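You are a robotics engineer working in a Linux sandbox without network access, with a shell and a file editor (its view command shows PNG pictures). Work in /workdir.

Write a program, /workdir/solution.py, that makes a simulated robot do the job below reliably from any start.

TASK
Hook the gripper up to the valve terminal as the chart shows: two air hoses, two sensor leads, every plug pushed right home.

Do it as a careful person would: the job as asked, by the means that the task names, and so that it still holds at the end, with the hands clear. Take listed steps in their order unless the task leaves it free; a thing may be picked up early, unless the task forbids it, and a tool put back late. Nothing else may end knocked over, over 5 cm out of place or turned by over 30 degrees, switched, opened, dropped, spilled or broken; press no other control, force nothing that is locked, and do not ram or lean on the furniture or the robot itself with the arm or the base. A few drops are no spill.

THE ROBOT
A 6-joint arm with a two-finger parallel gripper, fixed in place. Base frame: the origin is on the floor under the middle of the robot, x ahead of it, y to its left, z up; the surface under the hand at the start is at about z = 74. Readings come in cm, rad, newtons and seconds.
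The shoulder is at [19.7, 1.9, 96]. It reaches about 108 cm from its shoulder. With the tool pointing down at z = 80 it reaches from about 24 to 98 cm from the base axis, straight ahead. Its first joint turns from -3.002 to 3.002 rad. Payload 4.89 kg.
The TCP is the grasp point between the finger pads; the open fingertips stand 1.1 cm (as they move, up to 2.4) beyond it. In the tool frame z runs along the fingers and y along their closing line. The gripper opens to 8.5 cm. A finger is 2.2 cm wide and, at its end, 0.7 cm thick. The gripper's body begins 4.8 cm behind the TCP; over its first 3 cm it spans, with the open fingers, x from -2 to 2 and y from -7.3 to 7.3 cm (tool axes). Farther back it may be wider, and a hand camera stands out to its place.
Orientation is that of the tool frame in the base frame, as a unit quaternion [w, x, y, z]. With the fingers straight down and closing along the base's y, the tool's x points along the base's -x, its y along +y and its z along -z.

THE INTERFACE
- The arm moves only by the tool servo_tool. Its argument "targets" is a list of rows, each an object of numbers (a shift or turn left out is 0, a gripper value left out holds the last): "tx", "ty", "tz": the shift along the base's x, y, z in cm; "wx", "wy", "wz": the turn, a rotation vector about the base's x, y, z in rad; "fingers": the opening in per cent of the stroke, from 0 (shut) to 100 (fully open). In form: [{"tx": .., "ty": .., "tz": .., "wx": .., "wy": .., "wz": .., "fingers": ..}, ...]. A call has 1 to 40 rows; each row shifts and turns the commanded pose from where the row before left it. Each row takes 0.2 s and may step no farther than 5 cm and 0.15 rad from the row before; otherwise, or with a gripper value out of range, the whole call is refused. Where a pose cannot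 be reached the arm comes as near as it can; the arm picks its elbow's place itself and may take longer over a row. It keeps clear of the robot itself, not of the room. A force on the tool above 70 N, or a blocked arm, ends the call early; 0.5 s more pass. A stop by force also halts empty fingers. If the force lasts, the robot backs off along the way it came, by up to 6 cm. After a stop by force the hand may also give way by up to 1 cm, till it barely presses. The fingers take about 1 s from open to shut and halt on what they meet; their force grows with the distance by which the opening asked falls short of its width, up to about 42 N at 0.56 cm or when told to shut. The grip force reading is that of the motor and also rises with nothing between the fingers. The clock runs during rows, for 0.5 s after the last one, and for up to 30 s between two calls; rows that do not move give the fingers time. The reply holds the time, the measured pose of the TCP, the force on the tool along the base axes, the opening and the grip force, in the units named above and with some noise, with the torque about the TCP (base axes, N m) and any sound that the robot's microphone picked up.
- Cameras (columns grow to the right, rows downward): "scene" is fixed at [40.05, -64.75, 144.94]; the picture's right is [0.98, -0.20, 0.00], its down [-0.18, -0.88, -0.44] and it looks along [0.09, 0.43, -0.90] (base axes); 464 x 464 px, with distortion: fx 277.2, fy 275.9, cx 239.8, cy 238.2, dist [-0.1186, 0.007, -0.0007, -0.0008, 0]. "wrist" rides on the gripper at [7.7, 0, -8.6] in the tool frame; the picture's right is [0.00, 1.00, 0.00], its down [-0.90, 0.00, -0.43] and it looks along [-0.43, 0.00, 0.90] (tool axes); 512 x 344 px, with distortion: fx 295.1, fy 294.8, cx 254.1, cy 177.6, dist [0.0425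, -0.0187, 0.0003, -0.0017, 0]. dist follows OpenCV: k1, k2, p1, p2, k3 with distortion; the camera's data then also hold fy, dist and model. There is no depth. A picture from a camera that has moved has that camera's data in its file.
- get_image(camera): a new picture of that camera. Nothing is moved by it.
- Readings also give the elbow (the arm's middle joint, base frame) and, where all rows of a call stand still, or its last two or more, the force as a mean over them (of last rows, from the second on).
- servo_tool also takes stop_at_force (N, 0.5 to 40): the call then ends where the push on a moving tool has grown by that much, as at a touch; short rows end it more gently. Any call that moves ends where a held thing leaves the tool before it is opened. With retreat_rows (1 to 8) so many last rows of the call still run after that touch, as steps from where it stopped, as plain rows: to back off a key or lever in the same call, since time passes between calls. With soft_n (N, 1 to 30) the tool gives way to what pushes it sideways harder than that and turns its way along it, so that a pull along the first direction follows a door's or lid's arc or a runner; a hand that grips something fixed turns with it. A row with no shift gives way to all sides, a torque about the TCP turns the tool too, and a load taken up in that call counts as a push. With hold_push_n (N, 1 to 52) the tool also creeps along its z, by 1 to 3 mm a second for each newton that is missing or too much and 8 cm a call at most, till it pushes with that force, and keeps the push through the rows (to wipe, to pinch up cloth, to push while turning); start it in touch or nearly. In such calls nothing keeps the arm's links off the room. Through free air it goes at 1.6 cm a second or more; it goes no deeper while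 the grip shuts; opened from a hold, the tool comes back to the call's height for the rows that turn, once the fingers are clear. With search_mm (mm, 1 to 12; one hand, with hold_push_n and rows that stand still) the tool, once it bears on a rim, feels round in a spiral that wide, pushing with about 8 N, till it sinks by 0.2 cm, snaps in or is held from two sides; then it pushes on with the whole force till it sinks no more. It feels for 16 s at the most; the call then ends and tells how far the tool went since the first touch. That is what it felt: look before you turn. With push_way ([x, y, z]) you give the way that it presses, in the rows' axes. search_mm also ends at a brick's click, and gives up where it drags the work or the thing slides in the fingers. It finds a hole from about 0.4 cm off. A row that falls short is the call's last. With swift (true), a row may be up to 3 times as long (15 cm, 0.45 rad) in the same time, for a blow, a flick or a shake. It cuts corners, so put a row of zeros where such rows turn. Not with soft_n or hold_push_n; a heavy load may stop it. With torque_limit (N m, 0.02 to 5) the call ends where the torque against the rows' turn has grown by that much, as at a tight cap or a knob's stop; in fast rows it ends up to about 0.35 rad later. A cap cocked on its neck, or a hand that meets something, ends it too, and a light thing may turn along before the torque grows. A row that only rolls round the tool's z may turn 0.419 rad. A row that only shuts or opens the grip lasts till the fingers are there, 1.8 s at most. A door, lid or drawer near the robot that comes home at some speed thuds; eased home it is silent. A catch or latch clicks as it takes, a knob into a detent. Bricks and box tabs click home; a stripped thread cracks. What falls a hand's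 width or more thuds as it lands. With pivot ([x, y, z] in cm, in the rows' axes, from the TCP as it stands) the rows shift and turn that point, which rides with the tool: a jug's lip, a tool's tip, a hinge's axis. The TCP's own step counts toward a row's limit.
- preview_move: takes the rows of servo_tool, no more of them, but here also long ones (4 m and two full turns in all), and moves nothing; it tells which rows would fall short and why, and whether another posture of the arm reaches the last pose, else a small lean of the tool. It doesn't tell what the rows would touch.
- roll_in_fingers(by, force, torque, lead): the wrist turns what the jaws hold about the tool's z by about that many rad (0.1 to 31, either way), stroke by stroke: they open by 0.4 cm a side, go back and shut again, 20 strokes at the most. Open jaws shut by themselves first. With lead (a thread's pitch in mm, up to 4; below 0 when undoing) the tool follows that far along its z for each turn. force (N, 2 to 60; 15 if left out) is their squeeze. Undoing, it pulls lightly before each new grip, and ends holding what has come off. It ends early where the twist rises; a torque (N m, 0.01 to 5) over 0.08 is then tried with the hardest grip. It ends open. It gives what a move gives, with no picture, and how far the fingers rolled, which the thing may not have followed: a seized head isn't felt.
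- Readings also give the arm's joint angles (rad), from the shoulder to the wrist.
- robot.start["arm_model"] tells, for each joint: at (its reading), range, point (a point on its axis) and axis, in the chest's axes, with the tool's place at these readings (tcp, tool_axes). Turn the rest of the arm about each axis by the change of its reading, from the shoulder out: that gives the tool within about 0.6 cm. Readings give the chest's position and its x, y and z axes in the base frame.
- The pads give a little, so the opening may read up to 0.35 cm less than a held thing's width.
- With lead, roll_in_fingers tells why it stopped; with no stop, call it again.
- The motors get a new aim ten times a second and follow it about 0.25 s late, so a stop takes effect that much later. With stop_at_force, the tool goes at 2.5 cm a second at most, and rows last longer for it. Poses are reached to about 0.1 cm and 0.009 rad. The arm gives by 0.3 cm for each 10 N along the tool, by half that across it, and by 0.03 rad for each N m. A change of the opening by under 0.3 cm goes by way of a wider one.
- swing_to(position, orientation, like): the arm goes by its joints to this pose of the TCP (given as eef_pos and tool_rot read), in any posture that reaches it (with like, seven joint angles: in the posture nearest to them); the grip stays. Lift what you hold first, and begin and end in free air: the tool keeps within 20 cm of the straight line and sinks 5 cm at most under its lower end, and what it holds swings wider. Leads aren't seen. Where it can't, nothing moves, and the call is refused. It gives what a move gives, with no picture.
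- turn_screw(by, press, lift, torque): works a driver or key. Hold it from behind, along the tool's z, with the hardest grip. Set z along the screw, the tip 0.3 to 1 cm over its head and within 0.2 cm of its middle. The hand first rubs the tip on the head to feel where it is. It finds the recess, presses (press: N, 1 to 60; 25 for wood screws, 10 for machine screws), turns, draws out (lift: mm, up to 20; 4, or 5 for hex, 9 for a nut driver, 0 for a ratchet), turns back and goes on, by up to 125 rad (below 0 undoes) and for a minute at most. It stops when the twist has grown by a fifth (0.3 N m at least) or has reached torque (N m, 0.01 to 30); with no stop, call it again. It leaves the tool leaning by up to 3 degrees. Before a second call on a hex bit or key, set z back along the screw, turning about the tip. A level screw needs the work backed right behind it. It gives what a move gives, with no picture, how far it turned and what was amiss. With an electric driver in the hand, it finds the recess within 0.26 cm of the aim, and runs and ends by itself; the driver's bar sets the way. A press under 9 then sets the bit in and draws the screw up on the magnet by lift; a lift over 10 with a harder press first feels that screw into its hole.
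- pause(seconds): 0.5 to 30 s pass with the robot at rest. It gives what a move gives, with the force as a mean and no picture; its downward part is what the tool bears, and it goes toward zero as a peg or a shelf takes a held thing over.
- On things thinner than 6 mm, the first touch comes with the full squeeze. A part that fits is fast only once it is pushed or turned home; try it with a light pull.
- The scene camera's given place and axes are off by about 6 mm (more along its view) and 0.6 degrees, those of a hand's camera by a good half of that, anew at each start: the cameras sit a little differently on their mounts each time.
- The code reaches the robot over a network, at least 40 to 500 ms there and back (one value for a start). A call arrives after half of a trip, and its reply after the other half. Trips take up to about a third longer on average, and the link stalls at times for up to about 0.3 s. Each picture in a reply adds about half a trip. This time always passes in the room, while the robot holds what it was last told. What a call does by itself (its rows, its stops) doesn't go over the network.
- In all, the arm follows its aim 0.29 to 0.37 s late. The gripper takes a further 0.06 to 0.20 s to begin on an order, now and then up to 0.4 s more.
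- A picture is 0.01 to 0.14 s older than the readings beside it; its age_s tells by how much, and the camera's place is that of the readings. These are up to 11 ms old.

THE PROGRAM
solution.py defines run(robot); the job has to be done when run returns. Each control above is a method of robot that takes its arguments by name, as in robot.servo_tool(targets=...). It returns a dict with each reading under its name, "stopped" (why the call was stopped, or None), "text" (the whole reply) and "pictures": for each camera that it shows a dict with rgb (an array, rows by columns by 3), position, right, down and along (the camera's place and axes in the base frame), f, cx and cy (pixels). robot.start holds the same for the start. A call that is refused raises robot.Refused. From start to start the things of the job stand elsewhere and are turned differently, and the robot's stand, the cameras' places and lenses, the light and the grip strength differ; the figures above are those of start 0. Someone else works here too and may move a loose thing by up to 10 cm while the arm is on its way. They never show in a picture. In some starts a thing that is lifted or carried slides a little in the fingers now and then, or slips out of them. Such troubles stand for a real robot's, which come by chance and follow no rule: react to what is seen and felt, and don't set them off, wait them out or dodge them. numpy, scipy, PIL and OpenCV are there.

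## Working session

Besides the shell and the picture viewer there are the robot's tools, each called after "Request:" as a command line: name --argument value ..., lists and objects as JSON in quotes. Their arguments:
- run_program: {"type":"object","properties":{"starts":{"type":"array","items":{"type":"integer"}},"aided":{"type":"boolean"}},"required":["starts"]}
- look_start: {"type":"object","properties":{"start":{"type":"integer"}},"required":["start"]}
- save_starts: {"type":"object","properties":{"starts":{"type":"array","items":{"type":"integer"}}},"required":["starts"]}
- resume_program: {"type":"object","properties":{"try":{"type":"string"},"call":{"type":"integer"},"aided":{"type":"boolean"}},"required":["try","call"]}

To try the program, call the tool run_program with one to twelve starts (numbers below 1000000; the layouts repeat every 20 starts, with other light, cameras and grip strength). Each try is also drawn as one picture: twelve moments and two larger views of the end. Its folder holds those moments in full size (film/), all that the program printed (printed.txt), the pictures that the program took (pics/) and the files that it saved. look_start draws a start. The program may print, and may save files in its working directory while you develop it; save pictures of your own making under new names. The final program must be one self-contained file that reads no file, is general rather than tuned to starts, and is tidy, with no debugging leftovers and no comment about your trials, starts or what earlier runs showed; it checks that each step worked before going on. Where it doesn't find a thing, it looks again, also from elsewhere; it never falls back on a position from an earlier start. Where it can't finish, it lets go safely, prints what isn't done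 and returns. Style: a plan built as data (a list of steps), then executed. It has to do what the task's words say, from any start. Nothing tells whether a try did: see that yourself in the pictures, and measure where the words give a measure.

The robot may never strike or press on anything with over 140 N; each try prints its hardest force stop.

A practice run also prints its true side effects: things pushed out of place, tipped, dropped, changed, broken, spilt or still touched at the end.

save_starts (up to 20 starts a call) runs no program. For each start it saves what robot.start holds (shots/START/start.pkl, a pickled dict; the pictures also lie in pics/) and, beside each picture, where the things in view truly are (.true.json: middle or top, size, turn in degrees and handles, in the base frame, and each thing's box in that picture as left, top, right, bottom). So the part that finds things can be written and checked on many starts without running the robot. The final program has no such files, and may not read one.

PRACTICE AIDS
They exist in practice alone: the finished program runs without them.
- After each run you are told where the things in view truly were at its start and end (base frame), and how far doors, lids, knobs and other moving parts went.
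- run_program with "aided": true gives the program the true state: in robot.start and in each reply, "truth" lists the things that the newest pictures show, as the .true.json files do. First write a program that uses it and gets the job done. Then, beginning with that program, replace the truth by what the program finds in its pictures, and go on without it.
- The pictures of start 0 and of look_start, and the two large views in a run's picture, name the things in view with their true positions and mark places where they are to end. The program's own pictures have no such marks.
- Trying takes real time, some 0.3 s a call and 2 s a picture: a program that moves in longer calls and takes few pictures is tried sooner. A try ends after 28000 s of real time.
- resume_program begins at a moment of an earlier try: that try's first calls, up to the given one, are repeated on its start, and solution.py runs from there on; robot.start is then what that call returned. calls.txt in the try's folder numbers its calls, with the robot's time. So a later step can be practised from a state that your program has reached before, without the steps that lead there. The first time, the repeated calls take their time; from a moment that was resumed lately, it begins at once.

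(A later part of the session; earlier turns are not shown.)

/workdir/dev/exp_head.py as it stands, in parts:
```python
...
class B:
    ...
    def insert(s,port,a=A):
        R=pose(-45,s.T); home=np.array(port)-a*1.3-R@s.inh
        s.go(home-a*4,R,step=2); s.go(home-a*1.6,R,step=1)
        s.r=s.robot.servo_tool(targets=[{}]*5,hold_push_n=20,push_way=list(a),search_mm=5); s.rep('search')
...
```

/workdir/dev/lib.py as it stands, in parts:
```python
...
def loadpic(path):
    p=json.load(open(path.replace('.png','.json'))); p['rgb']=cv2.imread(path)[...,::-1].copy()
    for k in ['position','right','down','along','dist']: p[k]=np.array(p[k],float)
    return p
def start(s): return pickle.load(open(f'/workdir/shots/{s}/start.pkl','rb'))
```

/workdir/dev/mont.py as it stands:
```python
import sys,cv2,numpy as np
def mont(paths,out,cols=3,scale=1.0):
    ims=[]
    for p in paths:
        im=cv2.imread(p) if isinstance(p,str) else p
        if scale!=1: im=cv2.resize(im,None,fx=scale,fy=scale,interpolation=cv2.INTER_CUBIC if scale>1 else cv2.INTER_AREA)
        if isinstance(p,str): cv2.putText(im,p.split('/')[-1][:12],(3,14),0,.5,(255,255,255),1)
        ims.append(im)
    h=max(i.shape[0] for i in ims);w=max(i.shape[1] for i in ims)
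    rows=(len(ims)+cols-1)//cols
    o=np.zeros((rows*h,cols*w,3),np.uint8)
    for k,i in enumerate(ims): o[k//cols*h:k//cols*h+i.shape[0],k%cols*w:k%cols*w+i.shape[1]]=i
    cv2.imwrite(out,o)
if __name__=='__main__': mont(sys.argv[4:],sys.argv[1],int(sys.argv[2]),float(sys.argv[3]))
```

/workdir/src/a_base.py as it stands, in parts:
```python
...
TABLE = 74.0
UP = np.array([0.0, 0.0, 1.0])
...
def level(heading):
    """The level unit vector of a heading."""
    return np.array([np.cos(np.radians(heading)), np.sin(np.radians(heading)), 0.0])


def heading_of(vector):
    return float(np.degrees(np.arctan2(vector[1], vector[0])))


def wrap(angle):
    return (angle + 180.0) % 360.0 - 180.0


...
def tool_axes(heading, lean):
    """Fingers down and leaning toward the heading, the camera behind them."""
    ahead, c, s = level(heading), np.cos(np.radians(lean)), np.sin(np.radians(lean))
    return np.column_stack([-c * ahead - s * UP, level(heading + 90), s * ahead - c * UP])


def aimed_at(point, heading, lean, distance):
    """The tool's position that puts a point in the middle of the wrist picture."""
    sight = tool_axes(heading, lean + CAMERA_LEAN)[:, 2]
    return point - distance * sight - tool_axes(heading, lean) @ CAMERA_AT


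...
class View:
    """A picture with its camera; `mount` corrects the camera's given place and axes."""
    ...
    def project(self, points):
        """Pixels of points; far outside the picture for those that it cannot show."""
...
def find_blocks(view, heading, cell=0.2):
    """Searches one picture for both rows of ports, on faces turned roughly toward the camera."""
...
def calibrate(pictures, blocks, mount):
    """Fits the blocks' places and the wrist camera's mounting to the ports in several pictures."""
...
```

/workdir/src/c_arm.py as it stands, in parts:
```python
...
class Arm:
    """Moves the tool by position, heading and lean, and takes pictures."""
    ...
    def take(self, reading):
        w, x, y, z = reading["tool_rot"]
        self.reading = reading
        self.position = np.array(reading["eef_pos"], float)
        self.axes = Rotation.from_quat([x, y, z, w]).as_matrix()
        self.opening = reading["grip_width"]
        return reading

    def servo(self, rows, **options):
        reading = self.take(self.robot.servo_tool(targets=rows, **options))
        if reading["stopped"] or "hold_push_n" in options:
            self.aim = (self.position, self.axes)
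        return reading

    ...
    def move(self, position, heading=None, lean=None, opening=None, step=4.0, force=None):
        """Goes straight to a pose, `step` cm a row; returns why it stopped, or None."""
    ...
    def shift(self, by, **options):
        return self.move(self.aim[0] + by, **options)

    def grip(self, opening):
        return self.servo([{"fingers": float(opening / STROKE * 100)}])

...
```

View /workdir/v/a.png

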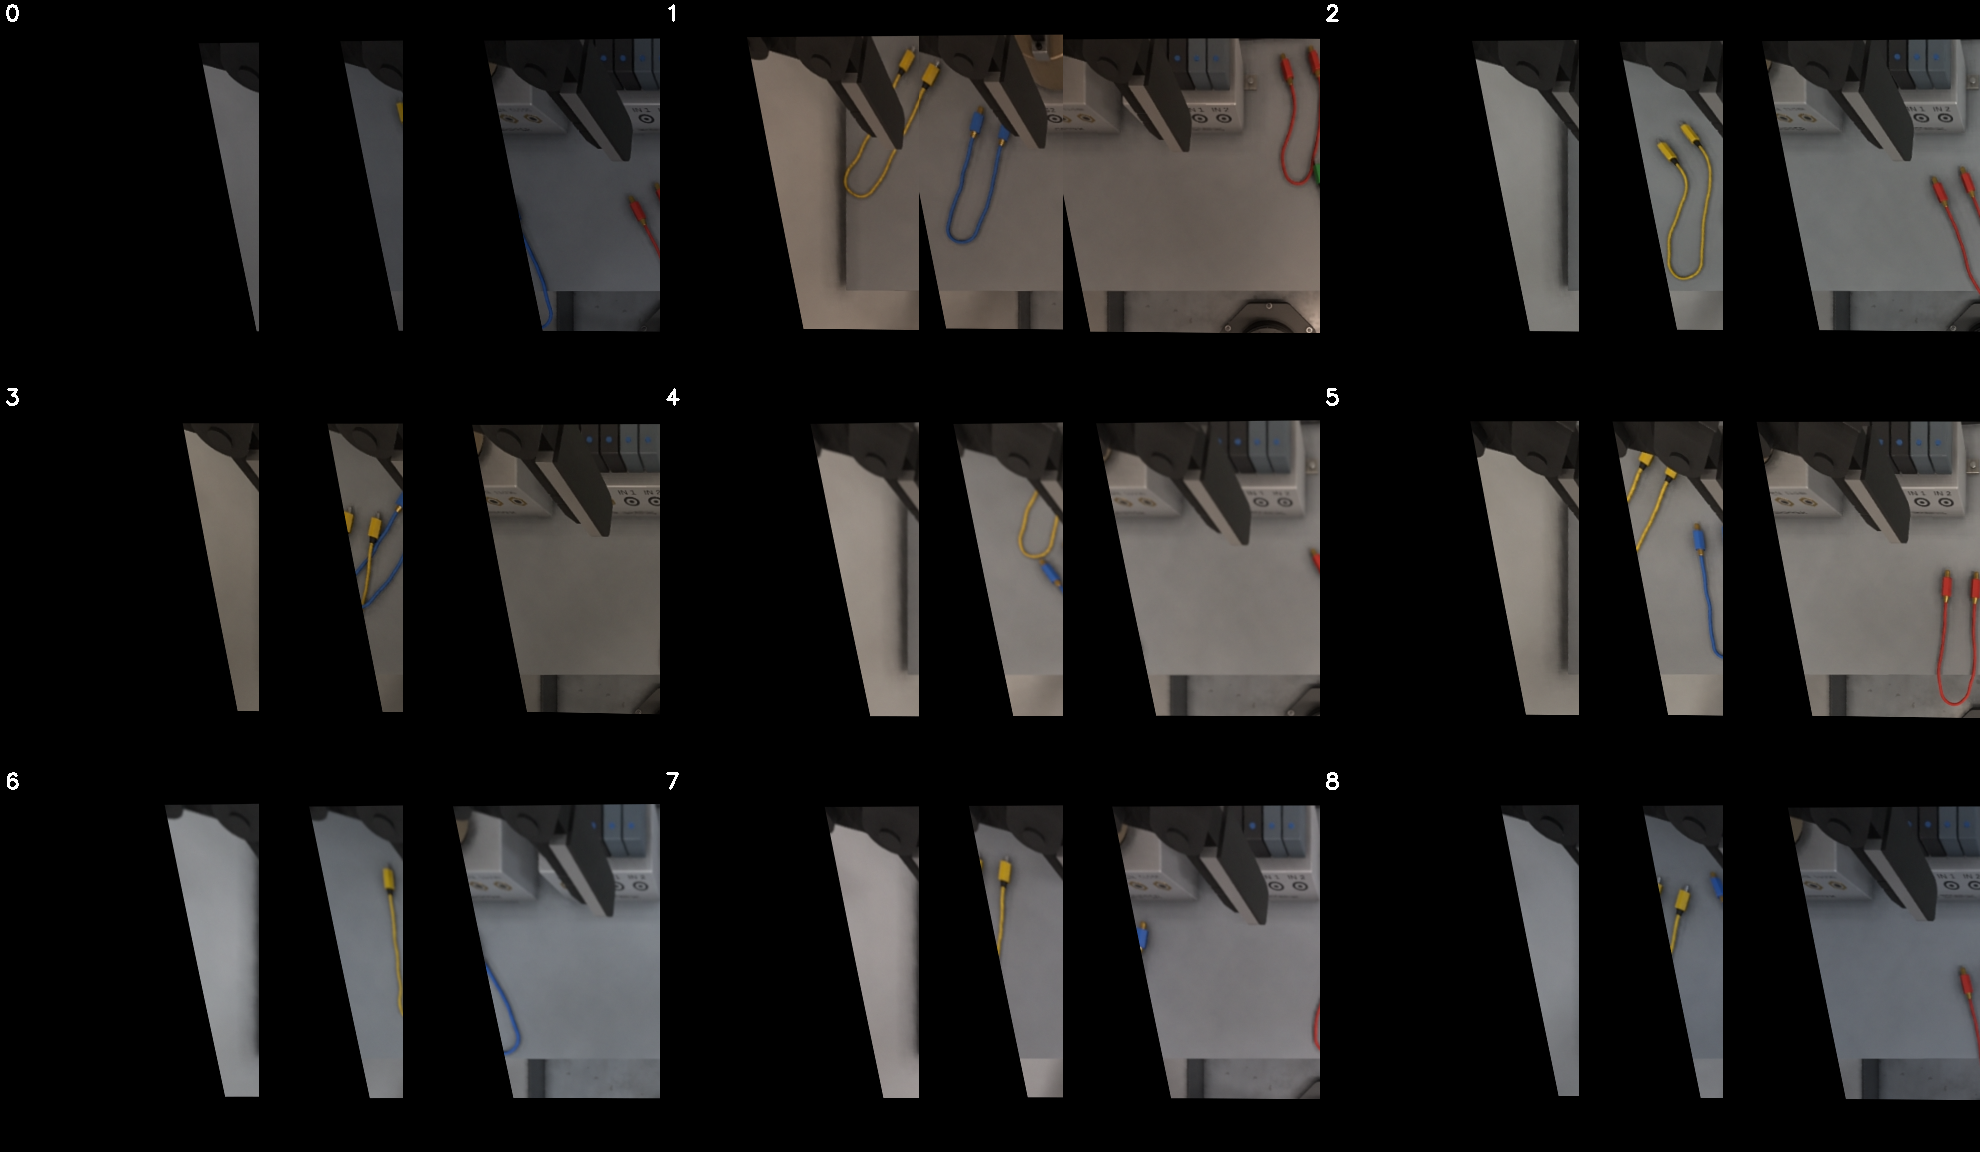

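```bash
cd /workdir; sed -i 's/nums\[5\]/nums[4]/' dev/t2.py; python3 dev/t2.py
```

```text
0 y 3,30,14 | y 4,25,14 | b -15,16,20 | b -13,11,20 | r -13,-9,27 | r -11,-14,27 | g 3,-30,-28 | g 1,-34,-28
1 y 12,38,-28 | y 10,34,-28 | b 2,26,-16 | b 0,22,-16 | r 10,-25,16 | r 12,-30,16 | g -7,-31,13 | g -6,-35,13
2 y -3,32,38 | y -0,28,38 | b -14,20,8 | b -14,16,8 | r -10,-14,23 | r -8,-18,21 | g 0,-26,-3 | g -0,-31,-3
3 y -1,36,-12 | y -2,32,-12 | b 3,27,-32 | b 0,23,-36 | r -7,-21,-16 | r -9,-25,-17 | g 2,-23,2 | g 2,-28,2
4 y 17,21,17 | b -9,24,36 | b -7,20,36 | r -8,-21,28 | r -6,-25,28 | g 7,-32,19 | g 9,-36,19
5 y 10,35,-27 | y 8,30,-27 | b -4,26,8 | b -3,22,8 | r -12,-15,-3 | r -12,-20,-3 | g 6,-32,3 | g 7,-37,3
6 y 3,27,5 | b -8,18,26 | b -6,14,26 | r 5,-23,4 | r 6,-28,3 | g 12,-37,-36 | g 9,-41,-36
7 y 5,39,-7 | y 5,34,-7 | b -5,16,-9 | b -6,12,-9 | r -5,-22,-15 | r -7,-26,-15 | g 1,-33,27 | g 3,-37,27
8 y 1,38,-17 | y 0,34,-17 | b 2,28,22 | b 4,23,22 | r -14,-13,13 | r -13,-18,13 | g 12,-30,-35 | g 9,-34,-35
9 y 7,29,-24 | y 5,24,-24 | b -9,21,14 | b -8,16,15 | r -5,-15,-24 | r -7,-20,-24 | g 2,-26,-35 | g -1,-30,-35
```

View /workdir/v/a.png

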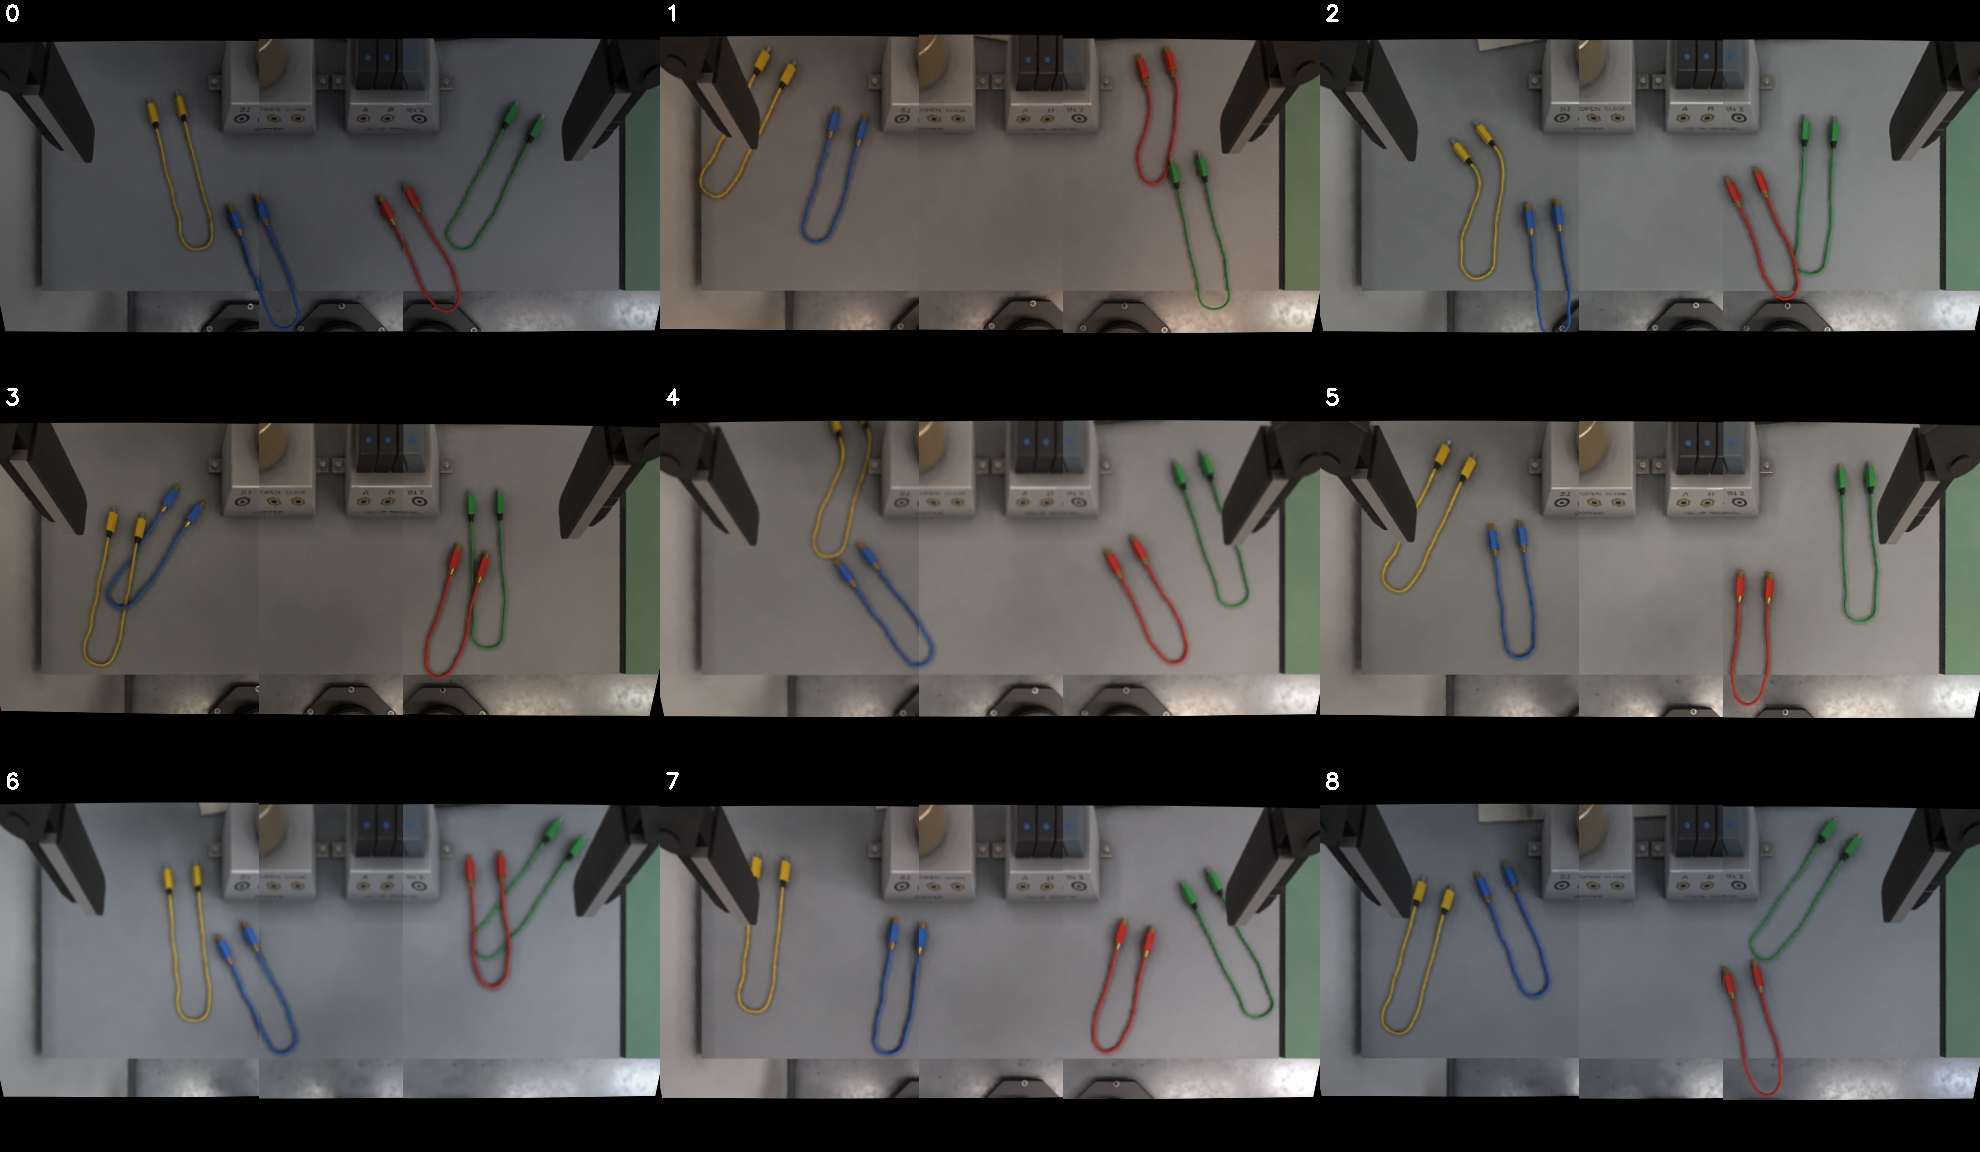

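```bash
cd /workdir; cat > dev/aided1.py <<'EOF'
import time,pickle
STD=('t','eef_pos','tool_rot','force','mean force','wrist_torque','grip_width','grip_force','joint angles','elbow','chest position','chest axes',"joints allow a turn about the tool's z of")
LEAN=5
def run(robot):
    arm=Arm(robot)
    def extra(): return [l for l in arm.reading['text'].split('\n') if l.split(':')[0] not in STD]
    tr=[np.array(t['centre']) for t in robot.start['truth'] if 'plug' in t['name']]
    az=heading_of(np.mean(tr,0))
    arm.move(level(az)*45+UP*108,az,25,8.5)
    v=arm.look(); b,s=find_blocks(v,az)
    pics=[v.picture]
    g,t=b['gripper'],b['terminal']
    mid=(g.middle+t.middle)/2; h=heading_of(g.middle-t.middle)-90
    for p,hh,lean,d in [(mid,h,25,30),(g.middle,h-30,30,21),(g.middle+UP*0,h+10,5,22),(t.middle,h-10,5,22),(t.middle,h+30,30,21)]:
        arm.move(aimed_at(p,hh,lean,d),hh,lean); pics.append(arm.look().picture)
    b,m,n,e=calibrate(pics,b,np.zeros(6)); arm.mount=m
    g,t=b['gripper'],b['terminal']
    O=(g.middle+t.middle)/2*[1,1,0]+UP*TABLE; h=heading_of(g.middle-t.middle)-90
    F=np.column_stack([level(h),level(h+90),UP])
    W=lambda a,l,z: O+F@np.array([a,l,z]); loc=lambda p:(np.array(p)-O)@F
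    log={'mount':m,'O':O,'h':h,'blocks':{k:(x.middle,x.heading) for k,x in b.items()},'shots':[]}
    def look(tag):
        r=robot.get_image(camera='wrist'); log['shots'].append(dict(tag=tag,pic=r['pictures']['wrist'],truth=r.get('truth',[]),pos=arm.position,axes=arm.axes,opening=arm.opening))
        return r.get('truth',[])
    def plugs(truth,c):
        out=[]
        for t in truth:
            if t['name']==c+' plug':
                lead=[x for x in truth if x['name'].startswith(c) and 'plug' not in x['name']]
                p=np.array(t['centre']); hd=t['yaw']+90
                if lead:
                    cs=np.array(lead[0]['corners']); k=cs[np.argmin(abs(np.linalg.norm(cs-p,axis=1)-2.7))]
                    if abs(np.linalg.norm(k-p)-2.7)<.6 and (p-k)@level(hd)<0: hd+=180
                out.append((p,hd,t['tilt']))
        return out
    def show(tag,ps): print('  ',tag,' | '.join(f"{loc(p).round(1)} h{wrap(hd-h):.0f} t{tl}" for p,hd,tl in ps))
    done=[]
    for c,port,side in [('red','CLOSE',1),('red','A',-1),('blue','B',-1),('blue','OPEN',1),('yellow','IN 1',-1),('yellow','S1',1),('green','S2',1),('green','IN 2',-1)]:
        first=not any(d[0]==c for d in done)
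        for l0 in ([-side*22,0] if first else [side*12,side*28]):
            arm.move(W(-8,l0,34),h,0,8.5); ps=plugs(look(f'top {c} {port}'),c)
            ps=[p for p in ps if all(np.linalg.norm(p[0]-d[1])>2 for d in done)]
            if len(ps)==(2 if first else 1): break
        show(f'{c} {port}',ps)
        if not ps: break
        p,hd,_=max(ps,key=lambda x:side*loc(x[0])[1]); q=loc(p)
        for da,dl in [(-1,-5),(-1,5),(5,0)]:
            arm.move(W(min(q[0]+da-2,3),q[1]+dl,21),h,0); look(f'near {c} {port}')
        R=tool_axes(hd,LEAN); tcp=p-level(hd)*.45-R[:,2]*1.75
        tcp[2]=max(TABLE+2.38*np.cos(np.radians(LEAN))+1.1*np.sin(np.radians(LEAN))-.02,tcp[2]-.1)
        arm.move(tcp+UP*14,hd,LEAN,2.8); arm.move(tcp+UP*1.5); st=arm.move(tcp,step=.5,force=10); arm.grip(0)
        held=(p-arm.position)@arm.axes; w0=arm.opening; f0=arm.reading['force']; look(f'held {c} {port}')
        arm.shift(UP*7,step=2)
        blk=g if port in g.ports else t; P=blk.ports[port]; R=tool_axes(blk.heading,LEAN)
        home=P-blk.inward*1.3-R@held; here=loc(arm.aim[0]); hl=loc(home)
        st2=arm.move(W(-11,here[1],10.5),h,step=2) or arm.move(W(-11,hl[1],10.5),step=2) or arm.move(home-blk.inward*4.5,blk.heading,step=2) or arm.move(home-blk.inward*1.9,step=1)
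        ps=plugs(look(f'pre {c} {port}'),c); k=min(ps,key=lambda x:np.linalg.norm(x[0]-arm.position))
        print('   grip',w0,f0,st,st2,'now',arm.opening,'held',held.round(2),((k[0]-arm.position)@arm.axes).round(2),k[2],'err',((arm.position-arm.aim[0])@F).round(2))
        if arm.opening<1: break
        t0=arm.reading['t']; arm.servo([{}]*3,hold_push_n=20,push_way=list(blk.inward),search_mm=5)
        print('   search',round(arm.reading['t']-t0,1),((arm.position-home)@F).round(2),(arm.reading['force']@F).round(1),extra()); look(f'in {c} {port}')
        arm.shift(-blk.inward*.4,step=.1,force=4); arm.take(robot.pause(seconds=.5)); print('   pull',((arm.position-home)@F).round(2),(arm.reading['mean force']@F).round(1),extra())
        arm.grip(2.4); arm.shift(UP*12-blk.inward*1.5)
        ps=plugs(look(f'after {c} {port}'),c); show('after',ps)
        done.append((c,P-blk.inward*1.3))
    arm.move(W(-10,0,34),h,0,8.5); look('end')
    pickle.dump(log,open('log.pkl','wb'))
EOF
cat src/a_base.py src/c_arm.py dev/aided1.py > solution.py
```

```text
(no output)
```

Request:
run_program --starts '[0,2,7]' --aided true

```text
start 0: the program ran to its end; ended at 231 s after 163 calls; force stops 1, the hardest at 70 N; side effects: none; picture: runs/008_start0/film.png
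truly, at the start (base frame, cm): yellow sensor lead middle [59.4, -18.4, 74.3]; yellow plug middle [72.4, -23.4, 74.6], turned -121.0 degrees; yellow plug middle [69.9, -27.5, 74.6], turned -121.0 degrees; blue air hose middle [38.5, -17.7, 74.3]; blue plug middle [50.2, -20.5, 74.7], turned -115.0 degrees; blue plug middle [48.2, -24.9, 74.7], turned -115.0 degrees; red air hose middle [21.6, -38.1, 74.3]; red plug middle [33.4, -39.5, 74.7], turned -108.0 degrees; red plug middle [31.9, -44.1, 74.7], turned -108.0 degrees; green sensor lead middle [23.6, -52.9, 74.3]; green plug middle [30.0, -65.4, 74.6], turned -163.0 degrees; green plug middle [25.4, -66.8, 74.6], turned -163.0 degrees
truly, at the end (base frame, cm): yellow sensor lead middle [40.6, -32.7, 75.2]; yellow plug middle [60.1, -25.5, 74.6], turned -78.0 degrees; yellow plug middle [39.7, -49.8, 78.6], turned -135.0 degrees; blue air hose middle [40.1, -33.5, 76.8]; blue plug middle [53.9, -34.9, 78.4], turned -133.0 degrees; blue plug middle [42.3, -47.2, 78.5], turned -135.0 degrees; red air hose middle [40.2, -33.2, 76.5]; red plug middle [51.7, -37.7, 78.5], turned -135.0 degrees; red plug middle [44.8, -44.7, 78.5], turned -135.0 degrees; green sensor lead middle [23.6, -52.9, 74.3]; green plug middle [30.0, -65.4, 74.6], turned -163.0 degrees; green plug middle [25.4, -66.8, 74.6], turned -163.0 degrees; hook-up chart middle [72.9, -56.5, 92.8], turned -146.0 degrees
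e']
   pull [ 0.09 -0.06  0.26] [ 0.  -0.   0.4] []
   after [-1.3  4.9  4.6] h-0 t88 | [-10.2 -12.7   0.7] h-53 t90
   red A [-10.2 -12.7   0.7] h-53 t90
   grip 1.61 [-0.5, -0.7, 1.0] None None now 1.61 held [-0.53  0.05  1.85] [-0.54 -0.07  1.82] 90 err [-0.12  0.01 -0.04]
   search 4.6 [0.11 0.05 0.14] [-1.6 -0.1 -0.3] ['the tool went since the first touch: [0.89, -0.87, 0.18]', 'heard: snap', 'stopped in row 3: it sank and bears again, or is held from two sides; the commanded pose is now the measured one']
   pull [0.11 0.05 0.13] [-0.1 -0.3 -0.1] []
   after [-1.3  4.9  4.5] h-0 t89 | [-1.3 -4.9  4.5] h-0 t89
   blue B [-14.6  16.    0.7] h20 t90 | [-12.9  11.5   0.7] h20 t90
   grip 1.61 [-0.2, 1.3, 3.7] None None now 1.56 held [-0.52 -0.11  1.87] [-0.51  0.03  1.79] 92 err [-0.09  0.11  0.01]
   search 5.2 [ 0.16 -0.09 -0.01] [-1.1  0.8 -0.5] ['the tool went since the first touch: [0.72, -0.73, 0.11]', 'heard: snap', 'stopped in row 3: it sank and bears again, or is held from two sides; the commanded pose is now the measured one']
   pull [ 0.17 -0.12 -0.01] [ 0.2 -0.1 -0.1] []
   after [-11.9  16.1   0.7] h65 t90 | [-1.3 -8.5  4.5] h-0 t90
   blue OPEN [-11.9  16.1   0.7] h65 t90
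   grip 1.57 [0.0, -0.9, 4.2] None None now 1.57 held [-0.46  0.01  1.85] [-0.47  0.01  1.88] 90 err [-0.07 -0.01 -0.09]
   search 8.2 [-0.58 -0.12 -0.27] [-0.2 -1.6 -1.8] ['the tool went since the first touch: [0.63, -0.73, -0.11]', 'stopped in row 3: it sank and bears again, or is held from two sides; the commanded pose is now the measured one']
   pull [-0.59 -0.11 -0.28] [ 0.1  0.3 -0.1] []
   after [-1.8  8.4  4.4] h2 t93 | [-1.3 -8.5  4.5] h-0 t90
   yellow IN 1 [ 3.2 29.6  0.6] h14 t90 | [ 4.3 25.   0.6] h14 t90
   grip 1.5 [-0.4, 0.1, 0.3] None None now 1.5 held [-0.49  0.09  1.94] [-0.54  0.01  1.93] 90 err [-0.1  -0.09  0.07]
   search 5.5 [0.04 0.04 0.14] [-2.1 -0.3  0.1] ['the tool went since the first touch: [1.05, -0.81, 0.11]', 'heard: snap', 'stopped in row 3: it sank and bears again, or is held from two sides; the commanded pose is now the measured one']
   pull [0.03 0.05 0.14] [-0.1  0.3 -0. ] []
   after [-4.  19.5  0.6] h57 t90 | [ -1.3 -12.1   4.6] h-0 t88
   yellow S1 [-4.  19.5  0.6] h57 t90
   grip 0.0 [0.4, -0.5, -0.5] stopped in row 3: the force on the tool changed by as much as was asked; the commanded pose now lies on the row's line, as far along as the tool got None now 0.0 held [-0.42 -0.11  4.28] [0.6  3.57 7.97] 90 err [-0.07  0.01 -0.08]

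start 2: the program ran to its end; ended at 325 s after 224 calls; force stops 0; side effects: none; picture: runs/008_start2/film.png
truly, at the start (base frame, cm): yellow sensor lead middle [69.2, -1.6, 74.3]; yellow plug middle [79.8, -6.9, 74.6], turned -97.0 degrees; yellow plug middle [79.2, -11.6, 74.6], turned -97.0 degrees; blue air hose middle [53.1, -1.6, 74.2]; blue plug middle [63.9, -6.9, 74.7], turned -127.0 degrees; blue plug middle [61.0, -10.7, 74.7], turned -127.0 degrees; red air hose middle [31.2, -31.7, 74.5]; red plug middle [43.0, -34.2, 74.7], turned -112.0 degrees; red plug middle [40.9, -38.6, 74.7], turned -114.0 degrees; green sensor lead middle [30.8, -41.2, 74.3]; green plug middle [41.8, -49.9, 74.6], turned -138.0 degrees; green plug middle [38.1, -53.1, 74.6], turned -138.0 degrees
truly, at the end (base frame, cm): yellow sensor lead middle [52.0, -21.3, 76.1]; yellow plug middle [70.0, -19.5, 78.5], turned -134.0 degrees; yellow plug middle [50.3, -39.1, 78.5], turned -135.0 degrees; blue air hose middle [51.0, -23.0, 76.8]; blue plug middle [64.9, -24.6, 78.5], turned -134.0 degrees; blue plug middle [52.9, -36.6, 78.5], turned -136.0 degrees; red air hose middle [51.6, -22.0, 76.4]; red plug middle [62.4, -27.1, 78.5], turned -135.0 degrees; red plug middle [55.4, -34.1, 78.5], turned -135.0 degrees; green sensor lead middle [47.4, -23.8, 75.9]; green plug middle [65.5, -20.6, 74.9], turned -103.0 degrees; green plug middle [47.8, -41.7, 78.5], turned -135.0 degrees; hook-up chart middle [85.4, -43.6, 92.8], turned -124.0 degrees
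9
   blue OPEN [-13.6  15.7   0.7] h69 t90
   grip 1.59 [0.4, -2.5, 2.5] None None now 1.59 held [-0.51  0.01  1.83] [-0.46  0.06  1.81] 90 err [-0.07 -0.04  0.  ]
   search 13.4 [ 0.3  -0.11  0.15] [-2.1  0.3 -0.3] ['the tool went since the first touch: [1.2, -1.38, 0.19]', 'heard: snap', 'stopped in row 3: it sank and bears again, or is held from two sides; the commanded pose is now the measured one']
   pull [ 0.28 -0.11  0.15] [-1.1  0.1 -0. ] []
   after [-1.2  8.5  4.6] h1 t88 | [-1.2 -8.5  4.5] h-0 t89
   yellow IN 1 [-3.2 31.6  0.6] h38 t90 | [-0.3 27.8  0.6] h38 t90
   grip 1.48 [-0.6, 0.3, 0.4] None None now 1.44 held [-0.44 -0.01  1.96] [-0.5  -0.04  1.89] 91 err [-0.06  0.01  0.05]
   search 6.1 [ 0.18  0.04 -0.  ] [-1.3  0.3  0. ] ['the tool went since the first touch: [0.53, -0.51, 0.08]', 'heard: snap', 'stopped in row 3: it sank and bears again, or is held from two sides; the commanded pose is now the measured one']
   pull [ 0.18  0.04 -0.  ] [ 0.3 -0.3 -0.2] []
   after [ -1.2 -12.1   4.6] h-0 t88
   yellow S1 [-7.4 23.1  0.6] h93 t90
   grip 1.48 [0.8, -0.4, 4.5] None None now 1.48 held [-0.44 -0.07  1.94] [-0.4   0.02  1.9 ] 90 err [-0.09 -0.07 -0.12]
   search 5.8 [ 0.19 -0.05  0.05] [-0.8  0.5  0.1] ['the tool went since the first touch: [0.54, -0.49, 0.09]', 'heard: snap', 'stopped in row 3: it sank and bears again, or is held from two sides; the commanded pose is now the measured one']
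   pull [ 0.18 -0.05  0.04] [ 0.1 -0.4  0.1] []
   after [-1.2 15.7  4.5] h1 t89 | [ -1.3 -12.1   4.5] h-0 t89
   green S2 [  0.3 -25.7   0.6] h-3 t90 | [ -0.  -30.6   0.6] h-3 t90
   grip 1.5 [-0.5, 0.3, 1.0] None None now 1.5 held [-0.38  0.03  1.94] [-0.48 -0.01  1.88] 90 err [-0.15  0.06  0.05]
   search 13.0 [-1.17 -0.48  1.21] [-8.8  3.5  0.5] ['the tool went since the first touch: [-0.05, -0.69, 1.23]']
   pull [-1.17 -0.64  1.32] [-0.5 -0.2 -0.3] []
   after [-3.5 11.9  1. ] h30 t73 | [ -3.7 -23.4   0.6] h-60 t90
   green IN 2 [-3.5 11.9  1. ] h30 t73 | [ -3.7 -23.4   0.6] h-60 t90
   grip 1.48 [-1.1, 1.7, 4.0] None None now 1.48 held [-0.38  0.13  1.95] [-0.33 -0.03  1.85] 90 err [-0.08 -0.1   0.02]
   search 6.7 [0.22 0.11 0.04] [-4.2  0.9 -0.3] ['the tool went since the first touch: [1.13, -0.83, 0.03]', 'heard: snap', 'stopped in row 3: it sank and bears again, or is held from two sides; the commanded pose is now the measured one']
   pull [0.22 0.12 0.03] [-0.3 -0.2 -0.3] []
   after [-3.6 11.8  0.9] h32 t77 | [ -1.2 -15.7   4.5] h-0 t89

start 7: the program ran to its end; ended at 432 s after 224 calls; force stops 0; side effects: none; picture: runs/008_start7/film.png
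truly, at the start (base frame, cm): yellow sensor lead middle [80.8, -5.3, 74.3]; yellow plug middle [91.1, -14.8, 74.6], turned -142.0 degrees; yellow plug middle [87.3, -17.7, 74.6], turned -142.0 degrees; blue air hose middle [58.5, -15.1, 74.3]; blue plug middle [67.3, -23.2, 74.7], turned -144.0 degrees; blue plug middle [63.5, -26.0, 74.7], turned -144.0 degrees; red air hose middle [32.4, -41.1, 74.3]; red plug middle [40.4, -50.0, 74.7], turned -150.0 degrees; red plug middle [36.3, -52.4, 74.7], turned -150.0 degrees; green sensor lead middle [23.2, -60.6, 74.3]; green plug middle [37.1, -62.5, 74.6], turned -108.0 degrees; green plug middle [35.6, -67.1, 74.6], turned -108.0 degrees
truly, at the end (base frame, cm): yellow sensor lead middle [51.6, -28.6, 76.3]; yellow plug middle [70.0, -26.6, 78.5], turned -134.0 degrees; yellow plug middle [50.3, -46.2, 78.5], turned -136.0 degrees; blue air hose middle [49.9, -30.0, 75.9]; blue plug middle [64.0, -30.6, 74.8], turned -120.0 degrees; blue plug middle [52.9, -43.7, 78.5], turned -136.0 degrees; red air hose middle [51.0, -29.7, 76.3]; red plug middle [62.3, -34.2, 78.5], turned -135.0 degrees; red plug middle [55.4, -41.1, 78.5], turned -135.0 degrees; green sensor lead middle [46.9, -31.4, 75.8]; green plug middle [65.4, -27.4, 74.8], turned -102.0 degrees; green plug middle [47.8, -48.8, 78.5], turned -135.0 degrees; hook-up chart middle [79.1, -58.4, 92.8], turned -127.0 degrees
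EN [-8.1 12.4  0.7] h43 t90
   grip 1.58 [-0.9, 0.3, 2.2] None None now 1.58 held [-0.37 -0.08  1.85] [-0.39  0.02  1.85] 90 err [-0.03  0.01 -0.04]
   search 9.5 [-1.05 -0.37  0.18] [-1.3  0.1 -0.2] ['the tool went since the first touch: [0.07, -0.64, 0.26]', 'stopped in row 3: it sank and bears again, or is held from two sides; the commanded pose is now the measured one']
   pull [-1.06 -0.55  0.21] [-0.9 -3.9  0.1] []
   after [-2.7  8.4  0.8] h19 t84 | [-1.1 -8.5  4.5] h-1 t89
   yellow IN 1 [ 5.5 38.9  0.6] h-7 t90 | [ 4.8 34.2  0.6] h-7 t90
   grip 1.46 [1.1, 1.6, 1.2] None None now 1.46 held [-0.5  -0.07  1.96] [-0.57  0.    1.91] 90 err [-0.29  0.09 -0.  ]
   search 7.4 [ 0.25 -0.    0.14] [-1.9 -0.4 -0.3] ['the tool went since the first touch: [0.51, -0.47, 0.13]', 'heard: snap', 'stopped in row 3: it sank and bears again, or is held from two sides; the commanded pose is now the measured one']
   pull [ 0.24 -0.07  0.14] [-0.4  0.1 -0.1] []
   after [-4.9 24.2  0.6] h61 t90 | [ -1.2 -12.1   4.6] h-1 t89
   yellow S1 [-4.9 24.2  0.6] h61 t90
   grip 1.48 [0.8, -2.6, 3.1] None None now 1.48 held [-0.36  0.    1.94] [-0.37 -0.04  1.88] 90 err [-0.09  0.08 -0.  ]
   search 6.4 [0.26 0.01 0.12] [-1.3 -1.1  0.4] ['the tool went since the first touch: [0.64, -0.64, 0.1]', 'heard: snap', 'stopped in row 3: it sank and bears again, or is held from two sides; the commanded pose is now the measured one']
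   pull [ 0.25 -0.01  0.12] [-0.1 -0.   0.3] []
   after [-1.1 15.7  4.5] h1 t89 | [ -1.2 -12.1   4.5] h-1 t89
   green S2 [  1.  -33.    0.6] h27 t90 | [  3.2 -37.3   0.6] h27 t90
   grip 1.49 [-0.5, 0.0, 3.3] None None now 1.49 held [-0.4   0.07  1.95] [-0.39 -0.06  1.88] 90 err [-0.08 -0.06 -0.11]
   search 18.9 [-1.13 -0.4   0.86] [-9.5  2.3 -2.6] ['the tool went since the first touch: [0.01, -0.53, 0.98]']
   pull [-1.28 -0.57  1.11] [ 0.4 -0.  -0.1] []
   after [-3.6 12.   0.8] h28 t82 | [ -3.8 -24.8   0.6] h-59 t90
   green IN 2 [-3.6 12.   0.8] h28 t82 | [ -3.8 -24.8   0.6] h-59 t90
   grip 1.48 [-0.1, -0.7, 0.1] None None now 1.48 held [-0.21 -0.17  2.09] [-0.19 -0.07  2.03] 90 err [ 0.27 -0.12  0.19]
   search 7.1 [ 0.28 -0.19  0.17] [-1.8  1.2 -0.6] ['the tool went since the first touch: [0.45, -0.49, 0.07]', 'heard: snap', 'stopped in row 3: it sank and bears again, or is held from two sides; the commanded pose is now the measured one']
   pull [ 0.26 -0.19  0.17] [ 0.  -0.1  0.2] []
   after [-3.8 11.9  0.8] h33 t84 | [ -1.1 -15.7   4.5] h0 t89
```

```bash
cd /workdir; ls runs/008_start2; cat > dev/t3.py <<'EOF'
import sys,pickle; sys.path.insert(0,'/workdir/src'); sys.path.insert(0,'/workdir/dev')
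from a_base import *
from mont import mont
outs=[]
for s,tags in [(2,['pre green S2','in green S2','end']),(7,['pre blue OPEN','in blue OPEN','end'])]:
    log=pickle.load(open(f'/workdir/runs/008_start{s}/log.pkl','rb'))
    for t in tags:
        sh=[x for x in log['shots'] if x['tag']==t][0]; outs.append(cv2.convertScaleAbs(sh['pic']['rgb'][...,::-1],alpha=1.3))
mont(outs,'/workdir/v/a.png',3,1.25)
EOF
python3 dev/t3.py
```

```text
calls.txt
film
film.png
log.pkl
pics
printed.txt
solution.py
```

View /workdir/v/a.png

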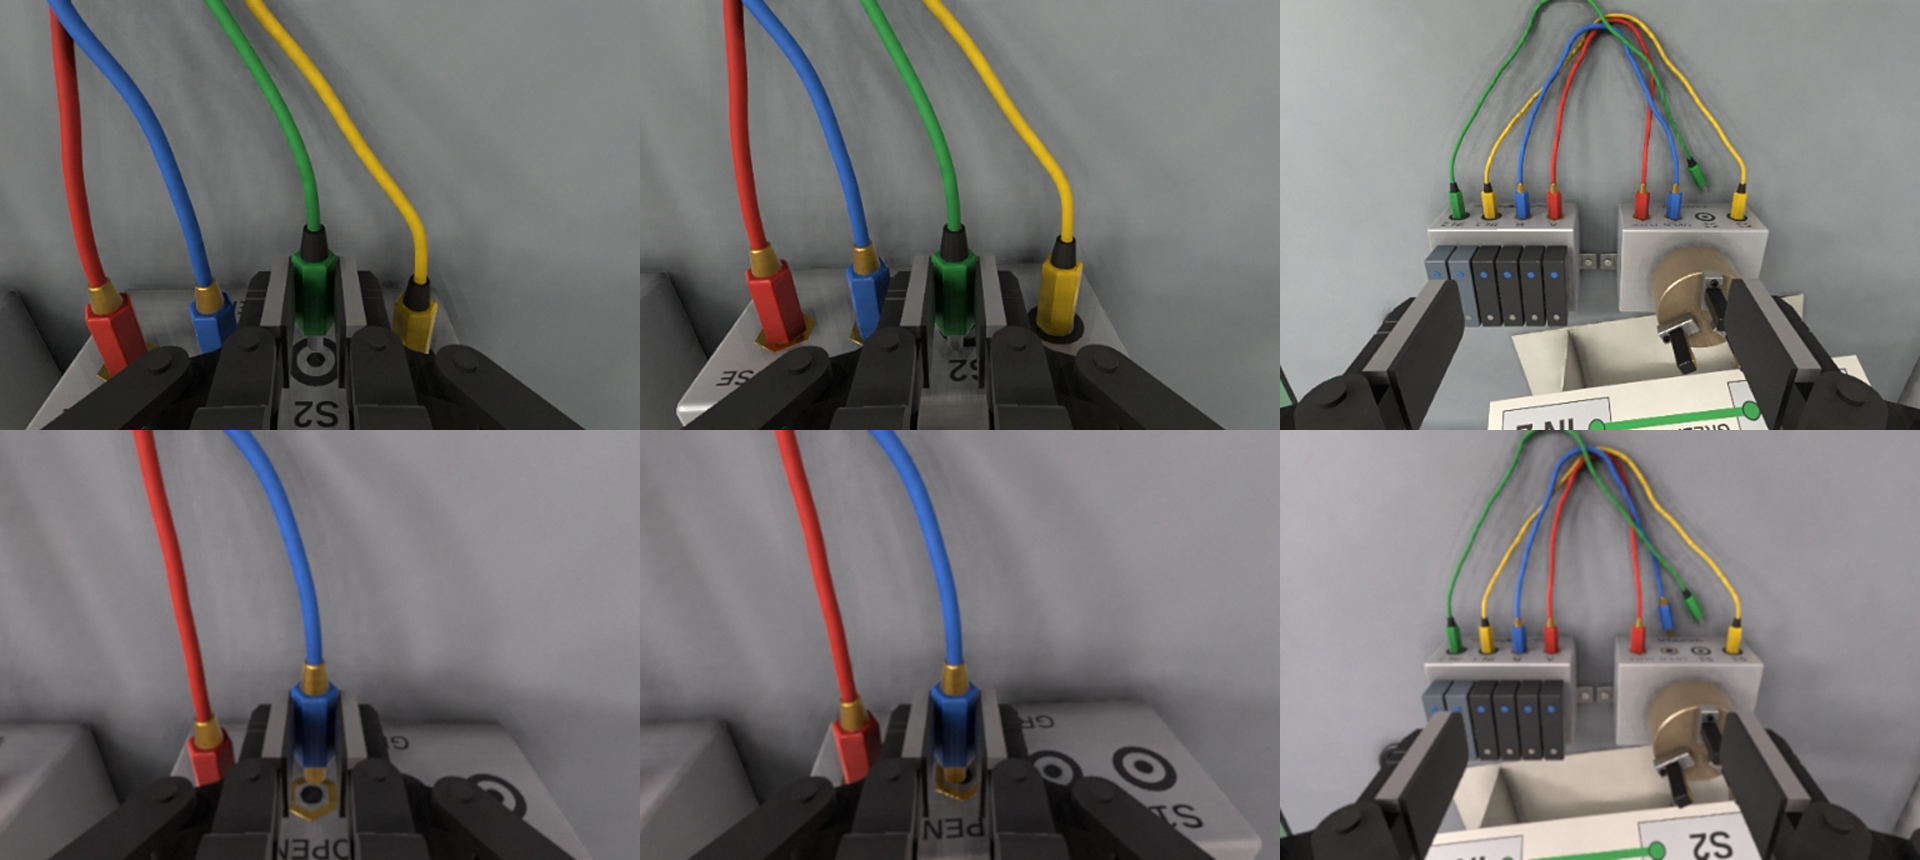

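```bash
cd /workdir; cat > dev/t4.py <<'EOF'
import sys,pickle,glob; sys.path.insert(0,'/workdir/src'); sys.path.insert(0,'/workdir/dev')
from a_base import *
from mont import mont
from lib import loadpic
log=pickle.load(open(f'/workdir/runs/008_start2/log.pkl','rb'))
F=np.column_stack([level(log['h']),level(log['h']+90),UP]); O=log['O']
P=[x['pic'] for x in log['shots'] if x['tag'] in('end','top blue OPEN','top green S2','top red CLOSE','after red CLOSE','after blue OPEN')]+[loadpic(sorted(glob.glob('/workdir/runs/008_start2/pics/*wrist.png'))[1])]
outs=[]
for p in P[-6:]:
    v=View(p,log['mount']); S=3; c=v.project(O+F@[4,10.3,12]); x0,y0=int(np.clip(c[0]-105,0,512-210)),int(np.clip(c[1]-75,0,344-150))
    im=cv2.resize(p['rgb'][y0:y0+150,x0:x0+210,::-1],None,fx=S,fy=S,interpolation=cv2.INTER_CUBIC).copy()
    def line(pts,col):
        q=(v.project(O+np.array(pts)@F.T)-[x0,y0]+.5)*S-.5; cv2.polylines(im,[np.int32(q)],False,col,1)
    th=np.linspace(0,6.29,40)
    for z in (7.8,12.3): line(np.c_[5.5+4*np.cos(th),10.3+4*np.sin(th),0*th+z],(0,255,0))
    line([[0,2.6,7.8],[0,18,7.8],[11,18,7.8],[11,2.6,7.8],[0,2.6,7.8]],(255,0,0))
    for z in (12.3,19):
        line(np.c_[5.5+2.8*np.cos(th),10.3+2.8*np.sin(th),0*th+z],(0,0,255))
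    print(((v.position-O)@F).round(1))
    outs.append(im)
mont(outs,'/workdir/v/a.png',3)
EOF
python3 dev/t4.py
```

```text
[-10.9   5.2  26.8]
[-15.4  12.   42.6]
[-10.8   8.4  26.7]
[-15.4 -21.8  42.5]
[-17.4   0.   42.7]
[-32.   -8.3  38.5]
```

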